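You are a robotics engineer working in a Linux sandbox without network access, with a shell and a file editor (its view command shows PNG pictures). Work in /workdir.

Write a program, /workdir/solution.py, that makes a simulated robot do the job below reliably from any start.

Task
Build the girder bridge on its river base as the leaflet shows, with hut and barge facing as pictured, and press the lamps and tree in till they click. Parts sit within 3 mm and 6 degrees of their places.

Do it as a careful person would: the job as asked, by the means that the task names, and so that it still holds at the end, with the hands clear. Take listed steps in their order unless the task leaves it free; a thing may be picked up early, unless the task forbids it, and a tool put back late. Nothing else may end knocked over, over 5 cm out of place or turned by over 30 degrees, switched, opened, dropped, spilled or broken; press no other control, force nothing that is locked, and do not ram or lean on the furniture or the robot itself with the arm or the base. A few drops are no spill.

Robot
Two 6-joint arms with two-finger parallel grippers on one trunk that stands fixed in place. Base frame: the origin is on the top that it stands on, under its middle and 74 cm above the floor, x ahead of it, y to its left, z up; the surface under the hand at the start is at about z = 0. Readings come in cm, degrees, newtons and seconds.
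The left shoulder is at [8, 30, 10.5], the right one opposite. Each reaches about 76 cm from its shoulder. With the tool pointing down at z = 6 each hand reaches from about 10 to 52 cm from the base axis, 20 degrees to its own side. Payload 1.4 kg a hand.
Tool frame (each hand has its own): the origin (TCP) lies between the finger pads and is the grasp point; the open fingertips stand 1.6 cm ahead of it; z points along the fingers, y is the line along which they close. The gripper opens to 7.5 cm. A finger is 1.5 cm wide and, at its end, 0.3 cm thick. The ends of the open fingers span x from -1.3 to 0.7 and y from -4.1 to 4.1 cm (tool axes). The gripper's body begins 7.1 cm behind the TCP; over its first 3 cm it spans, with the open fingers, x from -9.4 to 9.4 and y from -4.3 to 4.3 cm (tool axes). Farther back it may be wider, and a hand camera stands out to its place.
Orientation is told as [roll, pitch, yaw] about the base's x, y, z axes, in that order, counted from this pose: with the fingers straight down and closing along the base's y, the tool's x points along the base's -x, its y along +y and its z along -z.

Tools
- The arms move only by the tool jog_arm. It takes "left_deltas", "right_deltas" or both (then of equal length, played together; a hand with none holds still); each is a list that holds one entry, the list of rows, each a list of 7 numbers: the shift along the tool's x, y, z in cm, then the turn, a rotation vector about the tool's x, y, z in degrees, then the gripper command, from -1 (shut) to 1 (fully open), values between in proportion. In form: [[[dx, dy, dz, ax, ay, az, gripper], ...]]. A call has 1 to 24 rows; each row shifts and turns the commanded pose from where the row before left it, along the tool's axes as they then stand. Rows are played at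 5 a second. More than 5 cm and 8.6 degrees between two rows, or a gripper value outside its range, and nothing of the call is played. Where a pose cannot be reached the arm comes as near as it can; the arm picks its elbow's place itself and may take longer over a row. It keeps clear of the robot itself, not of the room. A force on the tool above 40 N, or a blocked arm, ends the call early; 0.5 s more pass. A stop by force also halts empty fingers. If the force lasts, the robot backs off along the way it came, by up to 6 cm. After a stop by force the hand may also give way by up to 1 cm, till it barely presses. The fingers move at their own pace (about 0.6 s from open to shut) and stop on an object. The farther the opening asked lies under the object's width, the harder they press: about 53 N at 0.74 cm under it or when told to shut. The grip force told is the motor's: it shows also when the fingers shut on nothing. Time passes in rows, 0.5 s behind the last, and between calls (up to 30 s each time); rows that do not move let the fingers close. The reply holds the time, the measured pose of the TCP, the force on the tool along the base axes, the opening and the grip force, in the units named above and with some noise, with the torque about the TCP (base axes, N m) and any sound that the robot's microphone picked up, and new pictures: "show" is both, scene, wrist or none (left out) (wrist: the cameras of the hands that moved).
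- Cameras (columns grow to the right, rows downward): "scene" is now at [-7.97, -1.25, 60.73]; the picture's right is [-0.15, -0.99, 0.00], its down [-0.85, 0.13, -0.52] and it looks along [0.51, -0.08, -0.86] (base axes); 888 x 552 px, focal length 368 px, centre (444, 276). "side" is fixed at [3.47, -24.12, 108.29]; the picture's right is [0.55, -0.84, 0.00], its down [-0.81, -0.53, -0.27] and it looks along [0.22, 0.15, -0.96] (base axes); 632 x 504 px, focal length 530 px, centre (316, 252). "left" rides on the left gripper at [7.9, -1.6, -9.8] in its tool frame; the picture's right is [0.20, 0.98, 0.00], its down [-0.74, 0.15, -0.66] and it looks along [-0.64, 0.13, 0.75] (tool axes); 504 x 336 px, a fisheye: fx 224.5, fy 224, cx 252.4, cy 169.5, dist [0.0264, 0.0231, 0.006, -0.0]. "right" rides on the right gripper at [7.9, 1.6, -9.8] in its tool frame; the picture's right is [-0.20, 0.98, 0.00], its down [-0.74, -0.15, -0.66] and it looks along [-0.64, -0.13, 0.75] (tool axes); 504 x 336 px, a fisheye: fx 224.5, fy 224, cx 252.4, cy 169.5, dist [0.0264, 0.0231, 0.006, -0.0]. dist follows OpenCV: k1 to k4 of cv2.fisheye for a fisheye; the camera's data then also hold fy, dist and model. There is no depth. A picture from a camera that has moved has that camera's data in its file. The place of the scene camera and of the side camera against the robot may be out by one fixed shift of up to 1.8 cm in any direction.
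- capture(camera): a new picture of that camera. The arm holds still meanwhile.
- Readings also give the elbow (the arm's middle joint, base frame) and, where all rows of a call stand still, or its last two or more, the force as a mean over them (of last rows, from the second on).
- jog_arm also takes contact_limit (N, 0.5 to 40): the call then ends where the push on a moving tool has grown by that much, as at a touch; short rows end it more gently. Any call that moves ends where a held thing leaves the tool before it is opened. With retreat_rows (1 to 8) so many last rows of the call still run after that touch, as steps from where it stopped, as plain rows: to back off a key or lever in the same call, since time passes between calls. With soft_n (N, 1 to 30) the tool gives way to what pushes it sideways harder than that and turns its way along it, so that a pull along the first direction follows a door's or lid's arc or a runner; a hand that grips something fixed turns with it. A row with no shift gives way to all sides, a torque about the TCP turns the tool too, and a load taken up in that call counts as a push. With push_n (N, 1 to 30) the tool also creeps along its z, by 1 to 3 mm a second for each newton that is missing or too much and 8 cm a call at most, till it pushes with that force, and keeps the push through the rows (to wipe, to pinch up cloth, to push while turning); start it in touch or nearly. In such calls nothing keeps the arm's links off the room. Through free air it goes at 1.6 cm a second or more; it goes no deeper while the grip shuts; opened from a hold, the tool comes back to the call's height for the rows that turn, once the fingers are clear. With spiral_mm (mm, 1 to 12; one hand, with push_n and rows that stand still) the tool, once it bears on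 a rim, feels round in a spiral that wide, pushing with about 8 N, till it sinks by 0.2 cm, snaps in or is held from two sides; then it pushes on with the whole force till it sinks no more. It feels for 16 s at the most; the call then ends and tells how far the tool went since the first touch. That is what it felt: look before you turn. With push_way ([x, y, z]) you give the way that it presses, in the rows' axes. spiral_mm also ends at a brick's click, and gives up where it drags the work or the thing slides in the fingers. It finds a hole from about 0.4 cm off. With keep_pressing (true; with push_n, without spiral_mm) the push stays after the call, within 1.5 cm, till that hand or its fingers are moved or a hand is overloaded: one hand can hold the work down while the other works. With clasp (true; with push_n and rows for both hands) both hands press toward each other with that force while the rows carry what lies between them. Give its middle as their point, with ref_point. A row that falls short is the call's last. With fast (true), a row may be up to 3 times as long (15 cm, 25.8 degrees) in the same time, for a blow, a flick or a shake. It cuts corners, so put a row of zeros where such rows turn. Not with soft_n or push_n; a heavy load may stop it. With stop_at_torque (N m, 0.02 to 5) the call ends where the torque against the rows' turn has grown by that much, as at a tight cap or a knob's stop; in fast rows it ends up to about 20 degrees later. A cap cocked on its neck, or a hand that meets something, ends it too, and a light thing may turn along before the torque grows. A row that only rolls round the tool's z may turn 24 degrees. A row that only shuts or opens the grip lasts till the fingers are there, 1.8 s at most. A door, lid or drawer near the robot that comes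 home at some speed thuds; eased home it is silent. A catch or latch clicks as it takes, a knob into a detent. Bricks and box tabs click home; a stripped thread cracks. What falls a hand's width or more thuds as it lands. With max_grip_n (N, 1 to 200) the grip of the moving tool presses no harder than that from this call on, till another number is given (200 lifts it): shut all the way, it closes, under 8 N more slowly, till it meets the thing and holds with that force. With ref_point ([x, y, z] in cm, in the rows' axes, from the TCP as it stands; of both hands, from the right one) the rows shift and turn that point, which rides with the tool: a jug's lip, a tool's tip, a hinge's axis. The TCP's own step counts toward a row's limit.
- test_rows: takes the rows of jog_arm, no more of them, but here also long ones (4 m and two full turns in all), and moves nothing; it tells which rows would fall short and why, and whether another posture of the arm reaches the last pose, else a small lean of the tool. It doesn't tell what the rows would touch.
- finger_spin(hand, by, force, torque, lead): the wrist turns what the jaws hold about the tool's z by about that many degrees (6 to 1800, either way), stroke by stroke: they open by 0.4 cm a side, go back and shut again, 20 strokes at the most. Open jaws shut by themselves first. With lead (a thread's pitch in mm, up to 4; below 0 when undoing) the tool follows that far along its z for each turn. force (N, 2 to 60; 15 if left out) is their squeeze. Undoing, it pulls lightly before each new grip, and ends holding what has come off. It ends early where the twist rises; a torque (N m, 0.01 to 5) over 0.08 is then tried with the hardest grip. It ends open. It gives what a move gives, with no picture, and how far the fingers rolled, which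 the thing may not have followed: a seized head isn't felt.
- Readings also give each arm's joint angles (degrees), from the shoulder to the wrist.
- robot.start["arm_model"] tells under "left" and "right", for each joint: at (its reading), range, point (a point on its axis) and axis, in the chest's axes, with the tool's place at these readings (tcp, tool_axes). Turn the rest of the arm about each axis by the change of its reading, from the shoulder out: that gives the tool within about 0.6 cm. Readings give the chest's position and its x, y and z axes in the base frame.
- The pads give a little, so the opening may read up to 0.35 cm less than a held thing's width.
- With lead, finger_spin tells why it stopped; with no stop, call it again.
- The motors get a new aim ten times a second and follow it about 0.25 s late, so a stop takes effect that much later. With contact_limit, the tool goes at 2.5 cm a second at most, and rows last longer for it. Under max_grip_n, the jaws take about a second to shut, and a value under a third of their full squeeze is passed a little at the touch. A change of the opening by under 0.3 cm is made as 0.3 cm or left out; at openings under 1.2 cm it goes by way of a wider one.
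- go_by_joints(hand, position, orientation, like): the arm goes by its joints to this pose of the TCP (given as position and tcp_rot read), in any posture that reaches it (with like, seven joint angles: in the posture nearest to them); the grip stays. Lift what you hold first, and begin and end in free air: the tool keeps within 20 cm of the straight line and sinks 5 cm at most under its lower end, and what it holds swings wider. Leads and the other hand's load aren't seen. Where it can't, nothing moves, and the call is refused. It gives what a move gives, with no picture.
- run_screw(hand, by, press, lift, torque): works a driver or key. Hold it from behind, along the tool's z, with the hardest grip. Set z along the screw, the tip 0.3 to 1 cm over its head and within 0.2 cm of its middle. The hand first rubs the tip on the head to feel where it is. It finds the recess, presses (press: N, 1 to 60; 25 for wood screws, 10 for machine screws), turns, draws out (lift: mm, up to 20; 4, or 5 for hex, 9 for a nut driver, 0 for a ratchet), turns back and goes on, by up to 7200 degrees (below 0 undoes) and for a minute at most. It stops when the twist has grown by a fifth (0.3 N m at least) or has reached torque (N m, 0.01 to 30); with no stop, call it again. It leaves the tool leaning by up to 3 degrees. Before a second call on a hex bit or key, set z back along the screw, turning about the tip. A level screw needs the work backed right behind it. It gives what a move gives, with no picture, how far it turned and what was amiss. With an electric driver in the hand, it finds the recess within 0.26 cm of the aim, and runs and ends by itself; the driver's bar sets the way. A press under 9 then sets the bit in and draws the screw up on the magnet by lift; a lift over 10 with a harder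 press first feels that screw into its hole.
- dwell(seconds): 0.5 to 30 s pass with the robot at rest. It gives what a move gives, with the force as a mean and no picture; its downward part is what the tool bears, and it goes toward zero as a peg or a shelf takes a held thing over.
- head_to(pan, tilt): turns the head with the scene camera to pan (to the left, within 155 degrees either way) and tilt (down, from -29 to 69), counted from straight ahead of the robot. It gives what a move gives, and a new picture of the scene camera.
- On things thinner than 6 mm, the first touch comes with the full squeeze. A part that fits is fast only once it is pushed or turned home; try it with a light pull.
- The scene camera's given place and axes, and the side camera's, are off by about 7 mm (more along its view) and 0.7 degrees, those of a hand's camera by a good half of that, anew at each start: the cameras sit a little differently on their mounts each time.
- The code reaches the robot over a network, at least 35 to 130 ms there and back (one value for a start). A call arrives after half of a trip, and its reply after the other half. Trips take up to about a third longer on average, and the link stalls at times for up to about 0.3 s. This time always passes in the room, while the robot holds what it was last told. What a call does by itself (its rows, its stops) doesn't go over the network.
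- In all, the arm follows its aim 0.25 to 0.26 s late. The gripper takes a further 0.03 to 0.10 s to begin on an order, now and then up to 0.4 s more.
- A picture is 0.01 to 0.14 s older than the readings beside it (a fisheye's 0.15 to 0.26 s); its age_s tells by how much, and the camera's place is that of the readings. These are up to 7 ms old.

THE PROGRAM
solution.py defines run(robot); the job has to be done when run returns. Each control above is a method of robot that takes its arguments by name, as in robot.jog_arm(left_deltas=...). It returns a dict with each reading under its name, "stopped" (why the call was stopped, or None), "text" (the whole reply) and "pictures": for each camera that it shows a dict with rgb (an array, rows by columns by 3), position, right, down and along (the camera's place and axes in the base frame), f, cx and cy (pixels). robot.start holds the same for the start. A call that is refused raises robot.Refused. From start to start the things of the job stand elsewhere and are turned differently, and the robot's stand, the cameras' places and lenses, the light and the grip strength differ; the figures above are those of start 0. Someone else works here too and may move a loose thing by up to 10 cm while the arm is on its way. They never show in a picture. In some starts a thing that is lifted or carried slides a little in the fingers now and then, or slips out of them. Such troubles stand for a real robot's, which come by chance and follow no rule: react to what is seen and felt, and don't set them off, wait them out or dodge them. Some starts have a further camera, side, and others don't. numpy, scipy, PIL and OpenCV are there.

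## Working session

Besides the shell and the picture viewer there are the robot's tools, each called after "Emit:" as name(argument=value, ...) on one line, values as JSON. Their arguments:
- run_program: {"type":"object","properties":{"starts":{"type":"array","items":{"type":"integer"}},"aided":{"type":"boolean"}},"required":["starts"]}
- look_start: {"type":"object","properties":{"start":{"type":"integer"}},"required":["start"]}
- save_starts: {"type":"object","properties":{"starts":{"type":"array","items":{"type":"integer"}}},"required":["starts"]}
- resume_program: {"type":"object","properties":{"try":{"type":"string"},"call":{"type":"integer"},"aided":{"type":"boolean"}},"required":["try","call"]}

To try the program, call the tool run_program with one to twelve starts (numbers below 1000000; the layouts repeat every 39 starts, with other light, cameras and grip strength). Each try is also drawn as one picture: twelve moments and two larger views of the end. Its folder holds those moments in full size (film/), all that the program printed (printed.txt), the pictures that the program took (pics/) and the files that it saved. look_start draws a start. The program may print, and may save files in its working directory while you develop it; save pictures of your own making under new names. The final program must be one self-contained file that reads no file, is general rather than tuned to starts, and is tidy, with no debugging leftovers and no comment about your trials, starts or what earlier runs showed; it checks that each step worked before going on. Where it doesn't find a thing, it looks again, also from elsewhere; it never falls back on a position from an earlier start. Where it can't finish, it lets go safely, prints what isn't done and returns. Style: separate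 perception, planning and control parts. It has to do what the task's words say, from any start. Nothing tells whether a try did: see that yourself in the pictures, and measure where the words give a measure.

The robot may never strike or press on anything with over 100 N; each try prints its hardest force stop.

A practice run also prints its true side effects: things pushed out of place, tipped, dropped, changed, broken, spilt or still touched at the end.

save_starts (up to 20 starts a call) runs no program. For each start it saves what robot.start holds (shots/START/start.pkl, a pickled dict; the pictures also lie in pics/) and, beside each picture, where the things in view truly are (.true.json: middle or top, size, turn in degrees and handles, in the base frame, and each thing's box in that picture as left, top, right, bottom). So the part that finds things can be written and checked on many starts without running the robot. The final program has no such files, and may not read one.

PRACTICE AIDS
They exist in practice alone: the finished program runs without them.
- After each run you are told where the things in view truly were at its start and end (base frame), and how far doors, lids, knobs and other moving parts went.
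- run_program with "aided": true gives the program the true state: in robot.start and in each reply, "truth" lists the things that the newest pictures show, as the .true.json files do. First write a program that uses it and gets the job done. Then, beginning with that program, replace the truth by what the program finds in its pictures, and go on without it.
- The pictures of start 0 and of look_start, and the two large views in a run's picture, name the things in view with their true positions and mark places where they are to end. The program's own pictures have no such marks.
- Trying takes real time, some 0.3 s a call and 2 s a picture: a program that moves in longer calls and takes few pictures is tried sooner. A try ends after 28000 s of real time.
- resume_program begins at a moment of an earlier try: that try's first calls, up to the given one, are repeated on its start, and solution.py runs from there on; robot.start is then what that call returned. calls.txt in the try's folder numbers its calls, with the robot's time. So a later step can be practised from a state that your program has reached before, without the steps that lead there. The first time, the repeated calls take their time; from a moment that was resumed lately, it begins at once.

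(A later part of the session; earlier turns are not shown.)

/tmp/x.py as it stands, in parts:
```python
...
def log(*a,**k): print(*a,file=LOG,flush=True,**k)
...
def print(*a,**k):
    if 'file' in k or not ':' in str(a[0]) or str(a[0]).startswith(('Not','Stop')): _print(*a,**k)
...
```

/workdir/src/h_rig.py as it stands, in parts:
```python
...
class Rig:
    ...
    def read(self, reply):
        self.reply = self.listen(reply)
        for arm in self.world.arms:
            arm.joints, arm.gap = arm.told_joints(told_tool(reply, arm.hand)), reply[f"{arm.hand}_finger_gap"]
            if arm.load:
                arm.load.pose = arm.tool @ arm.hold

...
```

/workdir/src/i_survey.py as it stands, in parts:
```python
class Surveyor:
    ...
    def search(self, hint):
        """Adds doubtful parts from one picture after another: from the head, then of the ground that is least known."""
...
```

View /workdir/v/a.png

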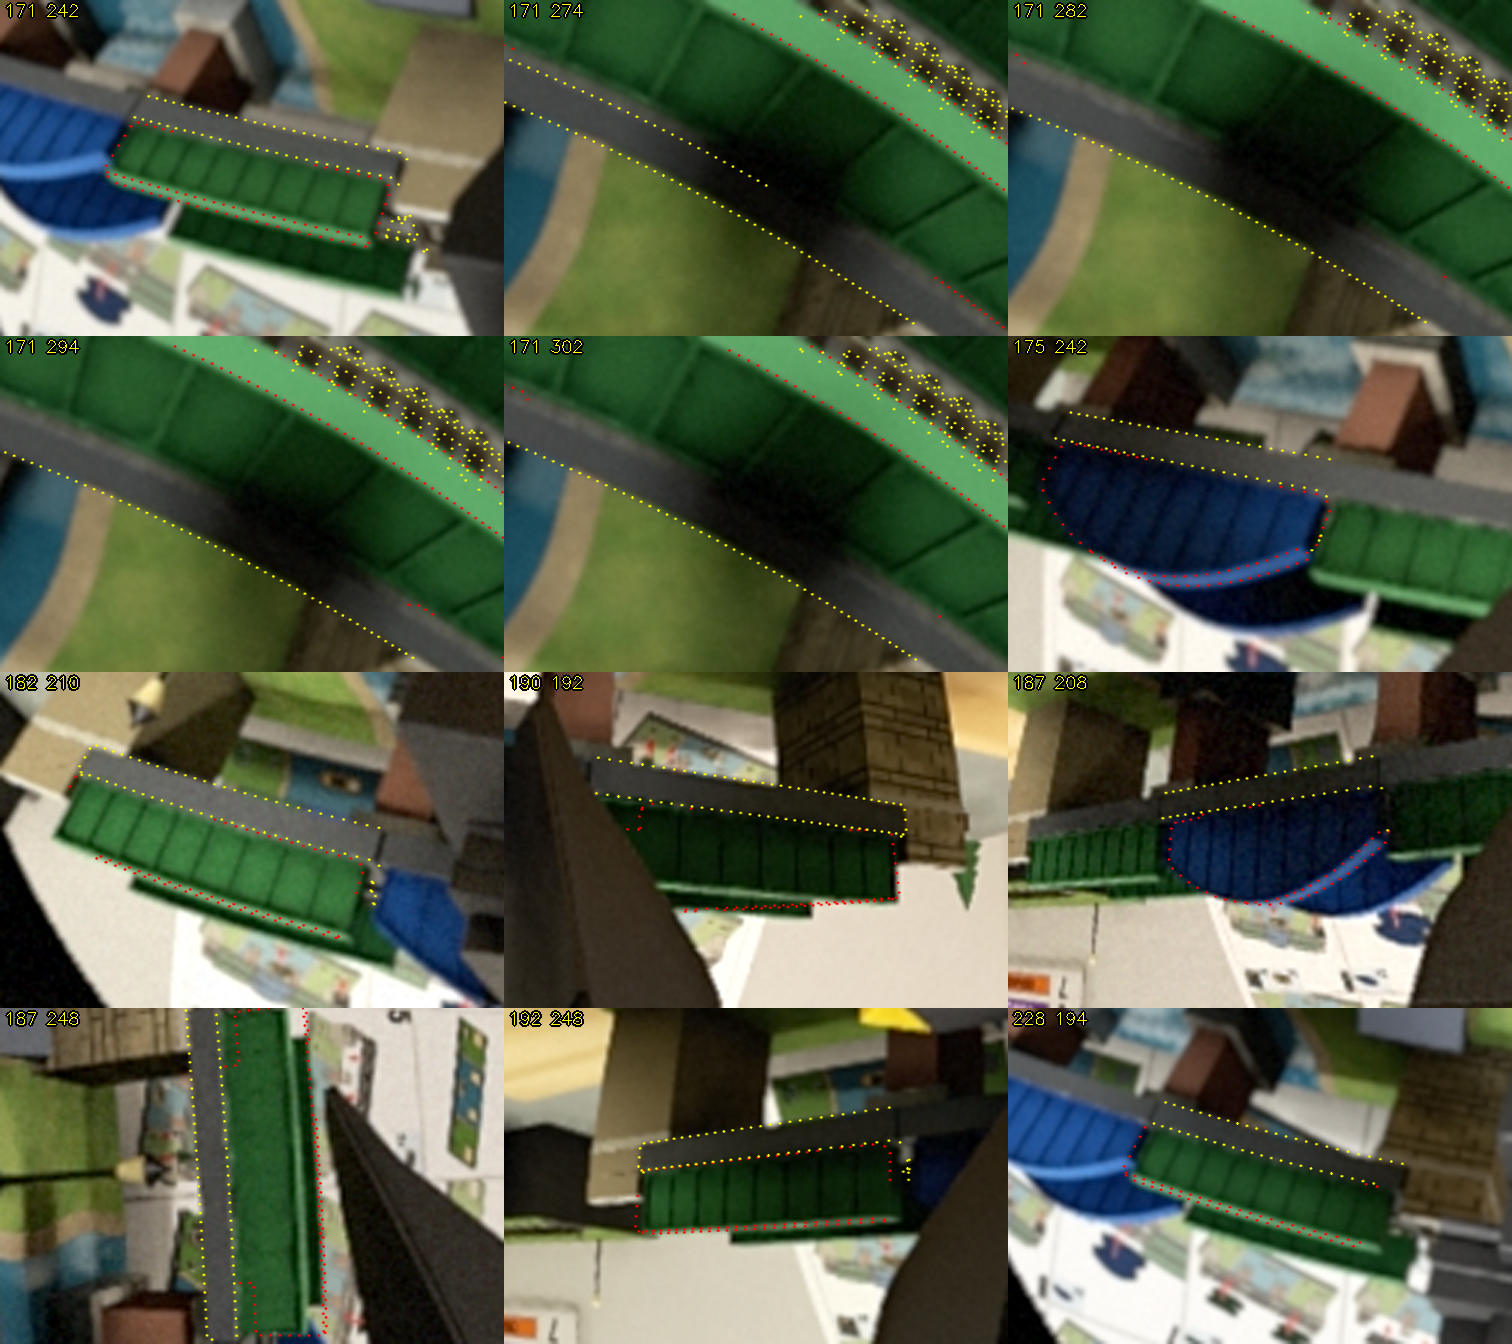

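```bash
cd /workdir/dev; cat ms.py; python - <<'E'
import re,glob
for d in sorted(glob.glob('/workdir/runs/016_start*')):
    T=open(d+'/log.txt').read().split('\nPLAN ')
    for t in T:
        if 'girder' not in t.split('\n')[0]: continue
        out=[];F=None
        for l in t.split('\n'):
            m=re.search(r' F \[(.*?)\]',l)
            if m: F=[int(float(x)) for x in m.group(1).split()]
            m=re.match(r'  misfit \[(.*?)\]',l)
            if m:
                b,lo,hi=map(float,m.group(1).split());h=(lo+hi)/2
                out.append('.' if h>10 else '%.1f/%d'%(h,F[2]))
        print(d[-3:],' '.join(out)[:150],end=' | ')
    print()
E
```

```text
"""compact insertion trace: ms.py RUN START t0 t1"""
import sys,re
t=0;t0,t1=map(float,sys.argv[3:5]);pic=None;F=''
for l in open('/workdir/runs/%s_start%s/log.txt'%tuple(sys.argv[1:3])):
    m=re.match(r'\s+([\d.]+) [lr] .*F (\[.*?\]) gap ([\d.]+)(.*)',l)
    if m: t=float(m[1]);F=','.join('%d'%float(x) for x in m[2][1:-1].split())+' g'+m[3]+m[4][:30]
    if not t0<=t<=t1: continue
    f=lambda s:','.join('%.1f'%float(x) for x in s.split())
    if 'picture' in l: pic=l.split()[1]
    elif 'fit group' in l: g=re.search(r'q([\d.]+).*\[(.*)\]',l)
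    elif 'fit land' in l: la=re.search(r'q([\d.]+)',l)[1][1:]
    elif 'fit' in l and 'misfit' not in l: h=re.search(r'q([\d.]+).*\[(.*)\]',l)
    elif 'misfit' in l:
        a,b,c=re.findall(r'\[(.*?)\]',l)
        if len(sys.argv)>5 or float(a.split()[1])<8.6: print(pic,'d',f(b),'r',f(c),'F',F,'L'+la,'H'+h[1][1:],f(h[2]),'G'+g[1][1:],f(' '.join(g[2].split()[:3])))
    elif 'PLAN' in l or 'SETB' in l or 'SEATED' in l: print('%.0f'%t,l.strip()[:110])
176 . 3.5/1 0.7/3 | 176 . . 2.5/1 0.4/1 | 176 . . 9.4/0 4.5/0 0.8/1 | 176 . . . . . . . . . 9.2/6 9.6/1 . 9.5/2 . . 9.6/7 | 176 . . . . 9.7/8 5.8/-1 . . 7.9/-1 8.1/2 . . . 9.4/8 . . 9.5/5 9.1/5 . 9.7/2 . . 4.3/1 2.4/4 | 176 . . 6.5/1 6.0/6 7.4/1 . 7.0/2 8.2/1 . 3.6/2 0.3/3 | 176 8.2/1 . 3.9/1 1.3/-1 | 
185 9.5/1 2.9/1 0.3/2 | 185 . 2.9/0 0.7/0 | 185 . 2.6/1 -0.2/2 | 185 . . 3.4/1 0.5/5 | 185 . 3.5/-1 0.1/2 | 185 . . 4.1/-1 0.3/5 | 
187 . . . . . 9.8/1 3.7/1 1.0/2 | 187 9.7/1 . . 5.2/-2 -0.7/2 | 187 . . . . 0.2/1 1.1/1 | 187 . 1.2/1 0.8/3 | 187 . . 3.7/0 -0.3/3 | 187 9.4/2 . . 7.9/7 8.5/2 . . 6.3/5 0.3/5 | 
188 8.5/1 . . . 4.6/1 3.5/9 | 188 . 4.0/-1 -0.1/4 | 188 . . 3.8/0 1.0/5 | 188 8.8/2 . . | 188  | 188 . . 9.6/1 . . . 1.5/2 1.0/3 | 188 . 10.0/1 3.8/1 2.1/2 | 188 8.9/1 . . 7.5/5 8.6/0 . 6.8/6 9.6/2 . . . 5.9/5 5.0/6 | 
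192 . . 5.6/3 -0.7/5 | 192 9.1/2 5.5/3 -0.4/3 | 192 . 6.6/7 . . 6.8/5 . . 7.2/6 . 7.0/6 . . 7.1/5 . 7.5/7 . . 2.9/0 0.5/4 | 192 . 2.3/1 0.9/-1 | 192 . . . . 5.1/1 -0.1/1 | 192 9.6/1 3.8/1 0.1/1 | 
193 . . . 0.2/1 -0.0/1 | 193 . . 4.7/0 0.1/3 | 193 . . 5.6/3 0.5/4 | 193 8.4/2 4.4/1 0.3/1 | 193 . 8.8/2 . . . . 3.2/1 0.9/1 | 193 8.9/2 . 2.8/1 1.8/1 | 
194 . . . 3.0/1 0.5/3 | 194 . 9.9/1 3.1/1 -0.0/1 | 194 . . . . . 4.4/0 3.8/7 | 194  | 194 . . . . 3.2/4 3.5/6 | 194 . . 4.2/2 4.0/5 | 194 9.3/1 . . . . . 1.6/2 1.8/1 | 
200 . 1.2/1 0.3/1 | 200 . 1.8/1 1.0/1 | 200  | 200 . . 3.2/1 0.4/0 | 200 . . 2.2/0 0.2/0 | 200 . . 1.9/1 0.6/3 | 200 . . 1.9/1 0.8/-1 | 
209 . . . 6.8/2 . 9.7/1 3.3/1 0.4/1 | 209 . . . . 5.8/5 -0.0/6 | 209 . 2.3/1 1.4/0 | 209 . 3.0/0 2.4/2 | 209 . . . . 3.3/1 -0.2/3 | 209 . . . 6.2/4 9.6/1 . . . . . 6.2/5 5.2/8 7.7/1 . . 6.6/5 9.3/1 . . 3.4/0 1.2/1 | 
213 . . . 7.0/2 9.2/1 . . . . 7.1/5 . . 7.5/6 8.9/1 . 2.9/1 1.4/2 | 213 9.1/2 . 1.9/0 0.5/3 | 213 9.3/1 . 4.0/0 0.1/1 | 213 . . 2.7/1 0.4/2 | 213 7.5/1 . 2.4/1 -0.2/2 | 213 . 4.3/1 1.0/1 | 
228 . 3.7/1 1.1/1 | 228 . . 3.3/1 0.5/5 | 228 . 3.1/1 0.3/2 | 228 . 3.0/0 -0.4/2 | 228 . 4.6/1 0.9/1 | 228 . . 3.5/1 0.6/4 | 
230 . . . 8.2/6 9.1/2 . 8.4/3 9.6/1 . 9.1/7 8.8/1 . . . . . 4.3/2 1.2/5 | 230 . . 4.7/2 -0.1/3 | 230 . . 2.4/1 0.7/1 | 230 . . 5.7/4 6.0/10 . . . . 7.6/5 . . . . 8.6/3 . 6.0/5 5.6/10 . . 8.2/3 . 9.4/5 . . . . . . . . . . . . 7.7/5 | 230 . . . . . 8.5/4 . . 5.9/4 7.0/12 . . . . . 8.4/4 . 5.7/5 5.6/11 . . . . . 8.4/3 . . 8.4/5 . . 6.4/3 7.6/11 . . . . 5.9/4 5.8/11 | 230 . . . . . . . . . . . . . . . . . . . . . . . . 9.6/3 . . 9.9/2 . . . . . | 230 . . 8.4/2 . . . 6.3/3 7.0/9 . . . 8.3/5 . . 5.9/3 6.7/9 . . . 5.6/4 6.0/10 . 9.9/4 . . . 6.2/6 7.3/10 . . . . . 5.5/4 6.1/8 | 230 . . . . . . . . . . . . 9.3/2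 . . . . . . . . . . . . . . . . . . | 230 . . 8.6/3 . . 8.5/5 . 8.6/4 . 5.7/5 6.7/11 . 9.7/1 . . 6.4/4 6.5/10 . . . 9.5/4 . . . . . 7.1/5 . . 9.3/1 . . . 5.7/6 6.0/11 | 230 . . . . . . . . . . . . . . . 9.4/1 . . . . . . . . . . . . . . . . . | 230 . . . 3.0/1 1.2/2 | 230 . . 3.9/1 0.5/0 | 230 . . . 3.0/0 0.3/0 | 
```

```bash
cd /workdir; sed -n '/^class Sighting/,$p' src/f_find.py; sed -n '/def learn_camera/,$p' src/c_arm.py
```

```text
class Sighting:
    """A guess at a resting part, fitted to a picture. trust is how true it looks, score how much it explains."""

    def __init__(self, patch, kind, guess, freedom=1.0):
        doubt = carried(doubt_of((0.35, 0.35, 0.15), (3.5, 3.5, 6)), shift(*apply(guess, kind.shape.centre)), guess)
        fit = fit_part(kind, guess, doubt * freedom ** 2, patch.view, patch.bodies, most=160)
        amount, likeness = max(patch.likeness(look, fit.pose) for look in kind.looks)
        self.kind, self.pose, self.quality = kind, fit.pose, fit.quality
        on_table = np.all(np.abs(apply(fit.pose, kind.mass_centre) - TABLE.centre)[:2] < (TABLE.high - TABLE.centre)[:2])
        self.trust = fit.quality ** 0.65 * max(likeness, 0) ** 0.35 * min(fit.support / 16, 1) * on_table
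        usualness = 1 if guess[2, 2] > 0.8 else 0.92 if guess[2, 2] > -0.8 else 0.8
        self.score = amount * self.trust * fit.support ** 0.2 * usualness
        if kind is HUT:
            self.score *= door_agreement(patch, fit.pose)

    def agrees_with(self, other):
        return self.kind is other.kind and angle_between(self.kind.nearest_twin(self.pose, other.pose), other.pose) < 30 * DEG


def identify(patch, kinds):
    """Sightings of what may lie on the ground in the middle of a patch."""
    guesses = [guess for kind in kinds for guess in patch.guesses(kind, max(4, 8 // len(kinds)))]
    guesses.sort(key=lambda guess: -guess[0])
    return [Sighting(patch, kind, landed(kind, pose, patch.view.eye, point))
            for score, kind, pose, point in guesses[:8] if score > max((0.75 if len(kinds) > 2 else 0.5) * guesses[0][0], 1.4)]


def discover(world, view, farthest, clutter):
    """Adds to the world, as doubtful parts, whatever in a picture looks like one of the missing ones."""
    def adopt(sightings):
        best = max(sightings, key=lambda sighting: sighting.score, default=None)
        if best and best.trust > 0.37:
            world.parts.append(Part(best.kind, best.pose))
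            world.parts[-1].clarity = best.quality

    tried, wanted = list(clutter), world.missing()
    for slot in sorted(RACK_SLOTS + HOLDER_HOLES, key=lambda slot: distance(slot[:3, 3], view.eye)):
        kinds = [kind for kind in wanted if any(slot is other for other in slots_for(kind))]
        if kinds and world.vacant(slot) and distance(slot[:3, 3], view.eye) < farthest:
            patch = Patch.around(world, view, slot[:3, 3])
            adopt(Sighting(patch, kind, slot, 0.4) for kind in kinds)
    wanted = world.missing([part for part in world.doubtful() if part.kind in GIRDERS])
    while wanted and len(tried) < len(clutter) + 40:
        spot = next((spot for spot in odd_spots(world, view, tried) if distance(spot, view.eye) < farthest
                     and all(distance(spot, other) > 1.5 for other in tried)), None)
        if spot is None:
            break
        tried.append(spot)
        adopt(identify(Patch.around(world, view, spot), wanted))


def visible_share(world, part, view):
    """How much of a part lies in the picture and is not hidden."""
    points = apply(part.pose, skin(part.kind.shape, 2.0))
    clear = cast(world.bodies([part]), view.eye, unit(points - view.eye))[0] * (distance(points, view.eye) - 1.3) < 1
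    return np.mean(clear & view.covers(view.project(points), 12))


def appraise(world, part, view):
    """Weighs all that a doubtful part may be, by this close view and the earlier ones, and takes the likeliest.

    Gives how far that is to be trusted, and by what factor it beats anything else.
    """
    part.views.append(view)
    kinds = world.missing()
    phantoms = [other for other in world.doubtful()
                if other.clarity < 0.4 or distance(other.centre[:2], part.centre[:2]) < 3]
    patches = [Patch.around(world, seen, part.centre, phantoms) for seen in part.views]
    guesses = [(kind, slot) for kind in kinds for slot in slots_for(kind)
               if distance(slot[:2, 3], part.centre[:2]) < 3.5 and world.vacant(slot, [part])]
    guesses += [(part.kind, part.pose)] * (part.kind in kinds)
    sightings = identify(patches[-1], kinds) + [Sighting(patches[-1], *guess) for guess in guesses]
    if not sightings:
        return 0.0, 1.0
    first = max(sightings, key=lambda sighting: sighting.score)
    sightings.append(Sighting(patches[-1], first.kind, first.kind.reversed(first.pose)))
    rivals = []
    for sighting in sorted(sightings, key=lambda sighting: -sighting.score):
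        if not any(sighting.agrees_with(rival[0]) for rival in rivals):
            rivals.append([sighting] + [Sighting(patch, sighting.kind, sighting.pose) for patch in patches[:-1]])
    scores = np.array([[sighting.score for sighting in rival] for rival in rivals]).sum(axis=1)
    best = rivals[scores.argmax()]
    clearest = max(best, key=lambda sighting: sighting.trust)
    part.kind, part.pose = clearest.kind, clearest.pose
    return np.mean([sighting.trust for sighting in best]), scores.max() / max(0.1, *np.sort(scores)[:-1], 0)


def audit(world, view):
    """Puts in doubt the loose parts that the head's camera no longer sees where they were."""
    for part in world.loose():
        if visible_share(world, part, view) > 0.6:
            fit = fit_part(part.kind, part.pose, doubt_of(0.25, 2), view, world.bodies([part]), most=120)
            if fit.quality < min(0.6 * part.clarity, part.clarity - 0.15):
                part.question()
            part.clarity = fit.quality
    def learn_camera(self, seen_pose, information):
        """Takes in where a picture shows the camera to be; information is in the camera's axes."""
        weight = np.linalg.inv(np.linalg.inv(information / 2 + np.eye(6) * 1e-3) + doubt_of(0.04, 0.06))
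        self.sightings = [old for old in self.sightings if np.abs(old[0] - self.joints).max() > 4 * DEG]
        self.sightings.append((self.joints, seen_pose, weight))
        self._solve()

    def learn_mount(self, seen_mount, information):
        """Takes in where a picture shows the camera to sit against the fingers."""
        weight = np.linalg.inv(np.linalg.inv(information / 4 + np.eye(6) * 1e-3) + doubt_of(0.06, 0.15))
        self.finger_sightings.append((untwist(inverse(self.told_mount) @ seen_mount), weight))
        self._solve()

    def _solve(self):
        """Robust least squares over all sightings."""
        for _ in range(6):
            terms = [(np.eye(24)[self.MOUNT], seen - self.errors[self.MOUNT], weight)
                     for seen, weight in self.finger_sightings]
            if self.sightings:
                joints, seen, weights = (np.array(column) for column in zip(*self.sightings))
                poses, slopes = self._camera_slopes(joints)
                terms += zip(slopes, small_twist(inverse(poses) @ seen), weights)
            information, pull = np.diag(self.SPREAD ** -2), (self.USUAL - self.errors) / self.SPREAD ** 2
            for slopes, miss, weight in terms:
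                weighted = slopes.T @ weight / math.sqrt(1 + miss @ weight @ miss / 12)
                information, pull = information + weighted @ slopes, pull + weighted @ miss
            self.covariance = np.linalg.inv(information)
            step = self.covariance @ pull
            self.errors = self.errors + step
            if step @ pull < 0.3:
                break
```

```bash
cd /workdir; sed -n '1,/^class Sighting/p' src/f_find.py; sed -n '/^def plan_transfer/,$p' src/g_plan.py
```

```text
def tones(rgb):
    """Colours as lightness and two tints, on a scale on which brighter or tinted light is a mere offset."""
    return (np.log(np.maximum(rgb, 0) + 40) @ (View.OPPONENT.T * (1, 1.6, 1.6))).astype(np.float32)


def detail(image):
    """A picture in tones without its finest grain and most of its slow changes of lightness, which may be shadows."""
    fine, coarse = (cv2.GaussianBlur(image, (size, size), 0, borderType=cv2.BORDER_CONSTANT) for size in (3, 13))
    return fine - coarse * np.float32([0.75, 0, 0])


def grid(rows, columns, depth):
    return np.stack(np.broadcast_arrays(rows[:, None], columns, depth), axis=-1).astype(float)


def find_kit(view):
    """The kit's rough pose in the frame of the view's pose, from the colours of river, banks and board; or None."""
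    plan, above = grid(np.arange(-20, 10), np.arange(-30, 31), BASE_TOP), 900 * UP
    _, _, paint, normal = cast(BENCH[:3], above, unit(plan - above).reshape(-1, 3))
    wanted = tones(shade(paint, normal[:, 2])).reshape(plan.shape) * np.float32([0.2, 1, 1])
    ground, matches = grid(np.arange(-30, 110), np.arange(-110, 111), BASE_TOP), []
    for yaw in np.arange(-60, 61, 2) * DEG:
        seen = tones(view.sample(view.project(apply(turn(2, yaw), ground)), 1.0)) * np.float32([0.2, 1, 1])
        _, score, _, (column, row) = cv2.minMaxLoc(cv2.matchTemplate(seen, wanted, cv2.TM_CCOEFF_NORMED))
        matches.append((score, turn(2, yaw) @ shift(*ground[row, column] - plan[0, 0])))
    score, pose = max(matches, key=lambda match: match[0])
    return pose if score > 0.5 else None


class Patch:
    """How a picture differs from the bare bench, on the rays through a grid of points.

    Only rays that end on plainly coloured ground count; weight is zero for the others.
    """

    SCALE, PLAY = 3.5, 10

    def __init__(self, world, view, points, without=()):
        bodies, pixels = world.bodies(without), view.project(points)
        self.view, self.points, self.bodies = view, points, bodies
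        _, owner, paint, normal = cast(bodies, view.eye, unit(points - view.eye).reshape(-1, 3))
        ground = np.array([shape in (TABLE, BOARD, BASE, RACKS) for shape, _ in bodies] + [False])[owner]
        paint = np.where(ground & (normal[:, 2] > 0.9), paint, 0).reshape(points.shape[:2]).astype(np.uint8)
        even = cv2.morphologyEx(paint, cv2.MORPH_GRADIENT, np.ones((3, 3))) == 0
        self.weight = (even & (paint > 0) & view.covers(pixels)).astype(np.float32)
        spacing = np.median(np.linalg.norm(np.diff(pixels, axis=1), axis=2))
        excess = tones(view.sample(pixels, 0.35 * spacing))
        for number in np.unique(paint[self.weight > 0]):
            nominal = tones(COLOURS[number, 0])
            excess[paint == number] -= np.median([*excess[(paint == number) & (self.weight > 0)], *[nominal] * 9], axis=0)
        self.excess = detail(excess * self.weight[..., None]) * self.weight[..., None]
        self.ground = COLOURS[np.where(paint > 0, paint, PAINT["table"]), 0]

    @classmethod
    def around(cls, world, view, spot, without=()):
        steps = np.arange(-44, 45) / cls.SCALE
        return cls(world, view, apply(facing(view.eye, spot), grid(steps, steps, 0)), without)

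    def likeness(self, shape, pose):
        """How much of what the patch shows a shape in this pose accounts for, and how closely (up to 1)."""
        image = portrait(shape, pose, self.view.eye, self.points)
        wanted, outline = pattern(image, self.ground), cv2.dilate(image[..., 3], np.ones((7, 7)))
        size = math.sqrt(np.vdot(np.sum(wanted ** 2, axis=2), 0.6 * self.weight + 0.4) + 1)
        amount = np.vdot(wanted, self.excess) / size
        seen = np.vdot(np.sum(self.excess ** 2, axis=2), outline)
        return amount, amount / math.sqrt(max(seen, 0.3 * size ** 2))

    def guesses(self, kind, count):
        """The likeliest poses of a kind of part near the middle of the patch: score, kind, turn, point on the ray."""
        middle = len(self.points) // 2
        sight = self.points[middle, middle] - self.view.eye
        elevation = round(math.asin(-unit(sight)[2]) / DEG / 10) * 10 * DEG
        poses, images = gallery(kind, elevation, 27 if np.linalg.norm(sight) < 50 else 75)
        ground = self.ground[middle - 8:middle + 9, middle - 8:middle + 9].mean(axis=(0, 1))
        wanted = unit([pattern(image.astype(np.float32), ground).ravel() for image in images]).astype(np.float32)
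        stride = 2 if kind.shape.radius > 5 else 1
        half = images.shape[1] // 2 + stride * self.PLAY
        crop = self.excess[middle - half:middle + half + 1, middle - half:middle + half + 1]
        windows = np.lib.stride_tricks.sliding_window_view(crop, (*images.shape[1:3], 3))[::stride, ::stride]
        scores = wanted @ windows.reshape(-1, wanted.shape[1]).T
        rows, columns = middle + stride * (np.array(np.unravel_index(scores.argmax(axis=1), windows.shape[:2])) - self.PLAY)
        return [(scores[n].max(), kind, turn(2, math.atan2(sight[1], sight[0])) @ poses[n], self.points[rows[n], columns[n]])
                for n in distinct(kind, poses, np.argsort(-scores.max(axis=1))[:30])[:count]]


def distinct(kind, poses, order):
    """Those of the numbered poses that are not turned much like one that comes before them."""
    ranked = poses[order]
    alike = angle_between((ranked[:, None] @ kind.symmetries)[:, None], ranked[:, None]).min(axis=2) < 20 * DEG
    return order[~np.tril(alike, -1).any(axis=1)]


def facing(eye, spot):
    """A frame at the spot that looks away from the eye, with x down and y level."""
    sight = unit(spot - eye)
    return shift(*spot) @ turn(2, math.atan2(sight[1], sight[0])) @ turn(1, math.acos(sight[2]))


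def portrait(shape, pose, eye, points):
    """A part's colour, times the share of each pixel that it covers, and that share."""
    fine = cv2.resize(points, None, fx=2, fy=2)
    _, owner, paint, normal = cast([(shape, pose)], eye, unit(fine - eye).reshape(-1, 3))
    image = np.column_stack([shade(paint, normal[:, 2]), np.ones(len(paint))]) * (owner == 0)[:, None]
    return cv2.resize(image.reshape(*fine.shape[:2], 4).astype(np.float32), points.shape[1::-1])


def pattern(image, ground):
    """What a portrait would add to a patch with this ground."""
    return detail(tones(image[..., :3] + (1 - image[..., 3:]) * ground) - tones(ground))


@functools.lru_cache(50)
def gallery(kind, elevation, remoteness):
    """Portraits of a kind of part in all its resting poses, seen along x from above."""
    half = int(kind.shape.radius * Patch.SCALE) + 3
    steps, eye = np.arange(-half, half + 1) / Patch.SCALE, apply(turn(1, elevation), (-remoteness, 0, 0))
    points, poses = apply(facing(eye, np.zeros(3)), grid(steps, steps, 0)), []
    for rest in kind.rests:
        turns = len(kind.symmetries) if abs(rest[2, 2]) > 0.99 else 1
        poses += list(turn(2, np.arange(0, 360 / turns, 15) * DEG) @ frame(rest[:3, :3]) @ shift(*-kind.shape.centre))
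    images = [portrait(look, pose, eye, points) for look in kind.looks for pose in poses]
    return np.array(poses * len(kind.looks)), np.array(images, np.float16)


def landed(kind, pose, eye, point):
    """The resting pose of a part that is turned like this and whose centre lies on the ray through a point."""
    for height in (BASE_TOP, BOARD_TOP, 0):
        rise = height + apply(pose, kind.shape.centre)[2] - apply(pose, kind.shape.points)[:, 2].min()
        centre = eye + (point - eye) * (rise - eye[2]) / (point[2] - eye[2])
        if ground_height(*centre[:2]) >= height:
            break
    pose = kind.settled(shift(*centre - apply(pose, kind.shape.centre)) @ pose)
    centre = apply(pose, kind.shape.centre)
    return shift(*eye + (point - eye) * (centre[2] - eye[2]) / (point[2] - eye[2]) - centre) @ pose


def odd_spots(world, view, tried):
    """Places, the most striking first, where the picture shows something that is neither known nor tried."""
    rows, columns = np.arange(TABLE.low[0] + 2, TABLE.high[0] - 1, 0.4), np.arange(CABLES_Y - 10, TABLE.high[1], 0.4)
    patch = Patch(world, view, grid(rows, columns, 1.5))
    oddness = np.minimum(np.linalg.norm(patch.excess, axis=2), 0.4) ** 2
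    for spot in tried:
        oddness[distance(patch.points, spot) < 2.4] = 0
    strength = cv2.GaussianBlur(oddness, (0, 0), 4.5)
    peaks = (strength == cv2.dilate(strength, np.ones((11, 11)))) & (strength > 0.008)
    return patch.points[peaks][np.argsort(-strength[peaks])]


def door_agreement(patch, pose):
    """1, or less if the hut's long wall that faces the camera shows a door where this pose has none, or the reverse."""
    eye = apply(inverse(pose), patch.view.eye)
    wall = pose if eye[1] < 0 else pose @ turn(2, math.pi)
    points = apply(wall, [(x, -1.25, z) for x, z in ((-0.75, 1.4), (-0.75, 1.9), (0.2, 1.35), (0.9, 1.3))])
    rays, pixels = points - patch.view.eye, patch.view.project(points)
    clear = cast(patch.bodies + [(HUT.shape, pose)], patch.view.eye, unit(rays))[0] * np.linalg.norm(rays, axis=1) < 1
    if abs(unit(eye)[1]) < 0.35 or np.linalg.norm(eye) > 36 or not np.all(clear & patch.view.covers(pixels)):
        return 1.0
    door, planks = patch.view.sample(pixels[None]).reshape(2, -1).mean(axis=1)
    return np.interp(door / (planks + 1), (0.5, 0.85), (1, 0.7) if eye[1] < 0 else (0.7, 1))


class Sighting:
def plan_transfer(world, seat, parts, shunned):
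    """The best transfer of one of the parts to the seat; harder means are tried only if the simple ones are poor."""
    best, girder = None, seat.kind in GIRDERS
    for good_enough, roundabout, handovers in ((6, False, False), (0 if girder else 17, True, False), (0, True, True)):
        for part in parts:
            transfer = Transfer(world, part, [Stop(part.kind, seat.pose, spare=0.9)],
                                stopovers(world, part) if roundabout else (),
                                roundabout and not girder, handovers, shunned)
            if transfer.chain and (best is None or transfer.cost < best.cost):
                best = transfer
        if best and best.cost < good_enough:
            break
    return best


def plan_setting_aside(world, part, shunned, away_from=()):
    """A transfer of a part to any free place that is well away from some points; None if there is none."""
    goals = [stop for stop in stopovers(world, part, 12) if all(distance(stop.rests[0, :3, 3], point) > 19 for point in away_from)]
    transfer = goals and Transfer(world, part, goals, (), part.kind not in GIRDERS, False, shunned)
    return transfer if transfer and transfer.chain else None


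def plan_grip(world, part, shunned):
    """The best stance for gripping a part where it is, whatever is to follow; None if there is none."""
    chain = Transfer(world, part, [Stop(part.kind, part.pose, skew=True)], skew=True, shunned=shunned).chain
    return chain and chain[0]


def plan_release(world, arm):
    """Two tool poses, one above the other, between which a load may be lowered however it lies in the fingers."""
    space, top = Space(world.obstacles([arm, arm.load], parked=True)), 2 * arm.load.kind.shape.radius + 2
    for place, yaw in itertools.product(free_places(world, arm.load, 12), RANDOM.uniform(-90, 90, 6)):
        tools = np.array([shift(*place + rise * UP) for rise in (top, 2.2)]) @ turn(2, yaw * DEG) @ turn(1, math.pi)
        joints = arm.joints_for(tools)
        if arm.leeway(joints).min() > 4 * DEG and arm_room(space, arm.frames(joints, WIDEST)).min() > 0.5:
            return tools
    return None


def plan_clearing(world, places, keep, shunned):
    """A transfer that takes the loose part nearest to some crowded places well away from them."""
    for part in sorted(world.loose(), key=lambda other: distance(places, other.centre).min()):
        if part not in keep and distance(places, part.centre).min() < 17 and part.kind not in GIRDERS:
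            transfer = plan_setting_aside(world, part, shunned, places)
            if transfer:
                return transfer
    return None
```

```bash
cd /workdir/dev; python - <<'E'
import re,glob,collections
H=collections.Counter();tries=collections.defaultdict(list)
for d in sorted(glob.glob('/workdir/runs/01[456]_start*')):
    T=open(d+'/log.txt').read().split('\nPLAN ')
    for t in T[1:]:
        h=t.split('\n')[0]
        if re.search('girder|lamp|tree|^None',h): continue
        F=None;last=None;n=0;low=False
        for l in t.split('\n'):
            m=re.search(r' F \[(.*?)\]',l)
            if m: F=[int(float(x)) for x in m.group(1).split()]
            m=re.match(r'  misfit \[(.*?)\]',l)
            if m: last=(m.group(1),F)
        if last:
            ok='\n  SEATED' in t;k=re.search('footing|abutment|pier|deck|barge|hut',h)[0]
            tries[k].append(t.count('contact_limit')-len(re.findall(r'[lr]\(t',h))//2)
            H[last[1][2]//2*2,ok]+=1
            if last[1][2]>=14 or not ok: print(d[-12:],h[:30],last,ok,re.findall('SETBACK.*',t)[:1])
print(sorted(H.items()))
for k in tries: print(k,sorted(collections.Counter(tries[k]).items()))
E
cat mock.py | head -70
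```

```text
014_start141 left pier pier [-11.3 -27.7    ('2.76 7.69 8.24', [-1, -1, 5]) False ['SETBACK the pier does not come up']
015_start164 right deck deck [-23.9  22.7   (' 5.12 -1.98 21.  ', [2, 0, 6]) False ['SETBACK a pose is out of reach']
016_start176 barge barge [15.8 35.2  1.5] t ('1.8  2.27 2.61', [-4, 2, 27]) False ['SETBACK the barge does not rest where it was put']
016_start185 barge barge [ 6.1 48.6  1.5] t ('0.77 6.74 8.53', [1, 3, 16]) False ['SETBACK the barge does not go in']
016_start185 barge barge [-4.5 -0.3  8.6] t ('1.78 6.75 8.13', [2, 3, 15]) False ['SETBACK the barge does not go in']
016_start192 barge barge [13.9 31.4  6.4] t (' 0.66 -0.91 -0.29', [1, 1, 3]) False ['SETBACK the barge does not rest where it was put']
[((-2, True), 7), ((0, True), 65), ((2, False), 1), ((2, True), 110), ((4, False), 1), ((4, True), 98), ((6, False), 1), ((6, True), 32), ((8, True), 5), ((14, False), 1), ((16, False), 1), ((26, False), 1)]
footing [(0, 60)]
abutment [(0, 56), (1, 4)]
pier [(0, 59), (1, 1), (2, 1)]
deck [(0, 87), (1, 3), (3, 1)]
barge [(0, 25), (1, 1), (7, 2)]
hut [(0, 22), (5, 1)]
"""kinematic mock: python mock.py layout [drop_call ...]"""
from sim0 import *
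import os
s=int(sys.argv[1]);os.makedirs(f'/workdir/runs/000_start{s}',exist_ok=True);os.chdir(f'/workdir/runs/000_start{s}')
exec(compile(open('/workdir/dev/xlog.py').read(),'/workdir/dev/xlog.py','exec'),vars(sys.modules['env']));from env import run,log
class Mock:
    class Refused(Exception): pass
    def __init__(m):
        m.d=d=pickle.load(open(f'/workdir/shots/{s}/start.pkl','rb'));m.w=w=truth_world(s);m.t=0;m.n=0;m.start=d
        for k,xy in((BARGE,(6,25.5)),(TREE,(15,29))): w.parts.append(part_(k,k.settled(shift(*xy)),0))
        for a in w.arms: a.joints=a.told_joints(told_tool(d,a.hand));a.told_mount=inverse(told_tool(d,a.hand))@View(d['pictures'][a.hand]).pose
    def reply(m,text=''):
        r=dict(stopped=None,text=text,time_s=m.t);r['head pan, tilt']=m.d['head pan, tilt']
        for a in m.w.arms:
            T=a.told_tool(a.joints);R=T@turn(1,math.pi);h=a.hand
            r.update({h+'_position':T[:3,3],h+'_tcp_rot':np.degrees([math.atan2(R[2,1],R[2,2]),-math.asin(R[2,0]),math.atan2(R[1,0],R[0,0])]),h+'_finger_gap':a.gap,h+'_ft_force':np.zeros(3)})
        return r
    def pic(m,name,told,true):
        p=dict(m.d['pictures'][name]);p.update(right=told[:3,0],down=told[:3,1],along=told[:3,2],position=told[:3,3]);v=View(p);v.pose=true
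        px=np.stack(np.meshgrid(*map(np.arange,v.size)),-1).astype(float);_,o,pa,no=cast(m.w.bodies(),v.eye,v.rays(px).reshape(-1,3))
        p['rgb']=cv2.GaussianBlur(shade(pa,no[:,2]).reshape(*px.shape[:2],3).astype(np.uint8),(0,0),.9);return {name:p}
    def capture(m,camera):
        a=m.w.arms[HANDS.index(camera)];return dict(pictures=m.pic(camera,a.told_tool(a.joints)@a.told_mount,a.tool@a.mount))
    def head_to(m,pan,tilt):
        T=shift(-8,0,60)@turn(2,(pan-90)*DEG)@turn(0,(-90-tilt)*DEG);return dict(m.reply(),pictures=m.pic('scene',T,m.w.stand@T))
    def jog_arm(m,left_deltas=None,right_deltas=None,fast=False,push_n=0,**o):
        a=m.w.arms[left_deltas is None];T=a.told_tool(a.joints);rows=(left_deltas or right_deltas)[0];m.t+=.2*len(rows)+.6;b=m.w.arms[left_deltas is not None]
        for r in rows:
            if np.linalg.norm(r[:3])>5*(1+2*fast) or np.linalg.norm(r[3:6])>8.6*(1+2*fast) or abs(r[6])>1: raise m.Refused('row %s'%r)
            T=T@twist(np.array(r[:6])*[1,1,1,DEG,DEG,DEG])
        if push_n: T=shift(z=-.4)@T
        a.joints=a.told_joints(T);assert a.leeway(a.joints)>-.03;g=3.75*(r[6]+1)
        if a.load:
            a.load.pose=a.tool@a.hold;m.n+=fast
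            if fast and str(m.n) in sys.argv[2:]: p=a.load;p.pose=p.kind.settled(shift(-14,RANDOM.uniform(-20,20))@turn(2,1.)@p.kind.rests[0]);a.load=None;a.gap=0;log('DROP');return m.reply()
            if g>a.gap: a.load=None;a.gap=g
        else:
            if g<.1<a.gap:
                tip=apply(a.tool,FINGERTIP);p=min(m.w.parts,key=lambda p:distance(apply(p.pose,skin(p.kind.shape,.5)),tip).min());G,W,_=grasps_of(p.kind)
                X=(p.pose@p.kind.symmetries)[:,None]@G;i=(distance(X[...,:3,3],a.tool[:3,3])+3*angle_between(X,a.tool)).argmin();g=W[i%len(G)]-.1;a.load=p;a.hold=inverse(G[i%len(G)])
            a.gap=g
        return m.reply('heard: snap' if push_n else '')
m=Mock();run(m);print(m.t,time.process_time(),[(q.name,round(d,1)) for q in SEATS if (d:=min(distance(p.pose[:3,3],q.pose[:3,3]) for p in m.w.parts))>.3][:3])
```

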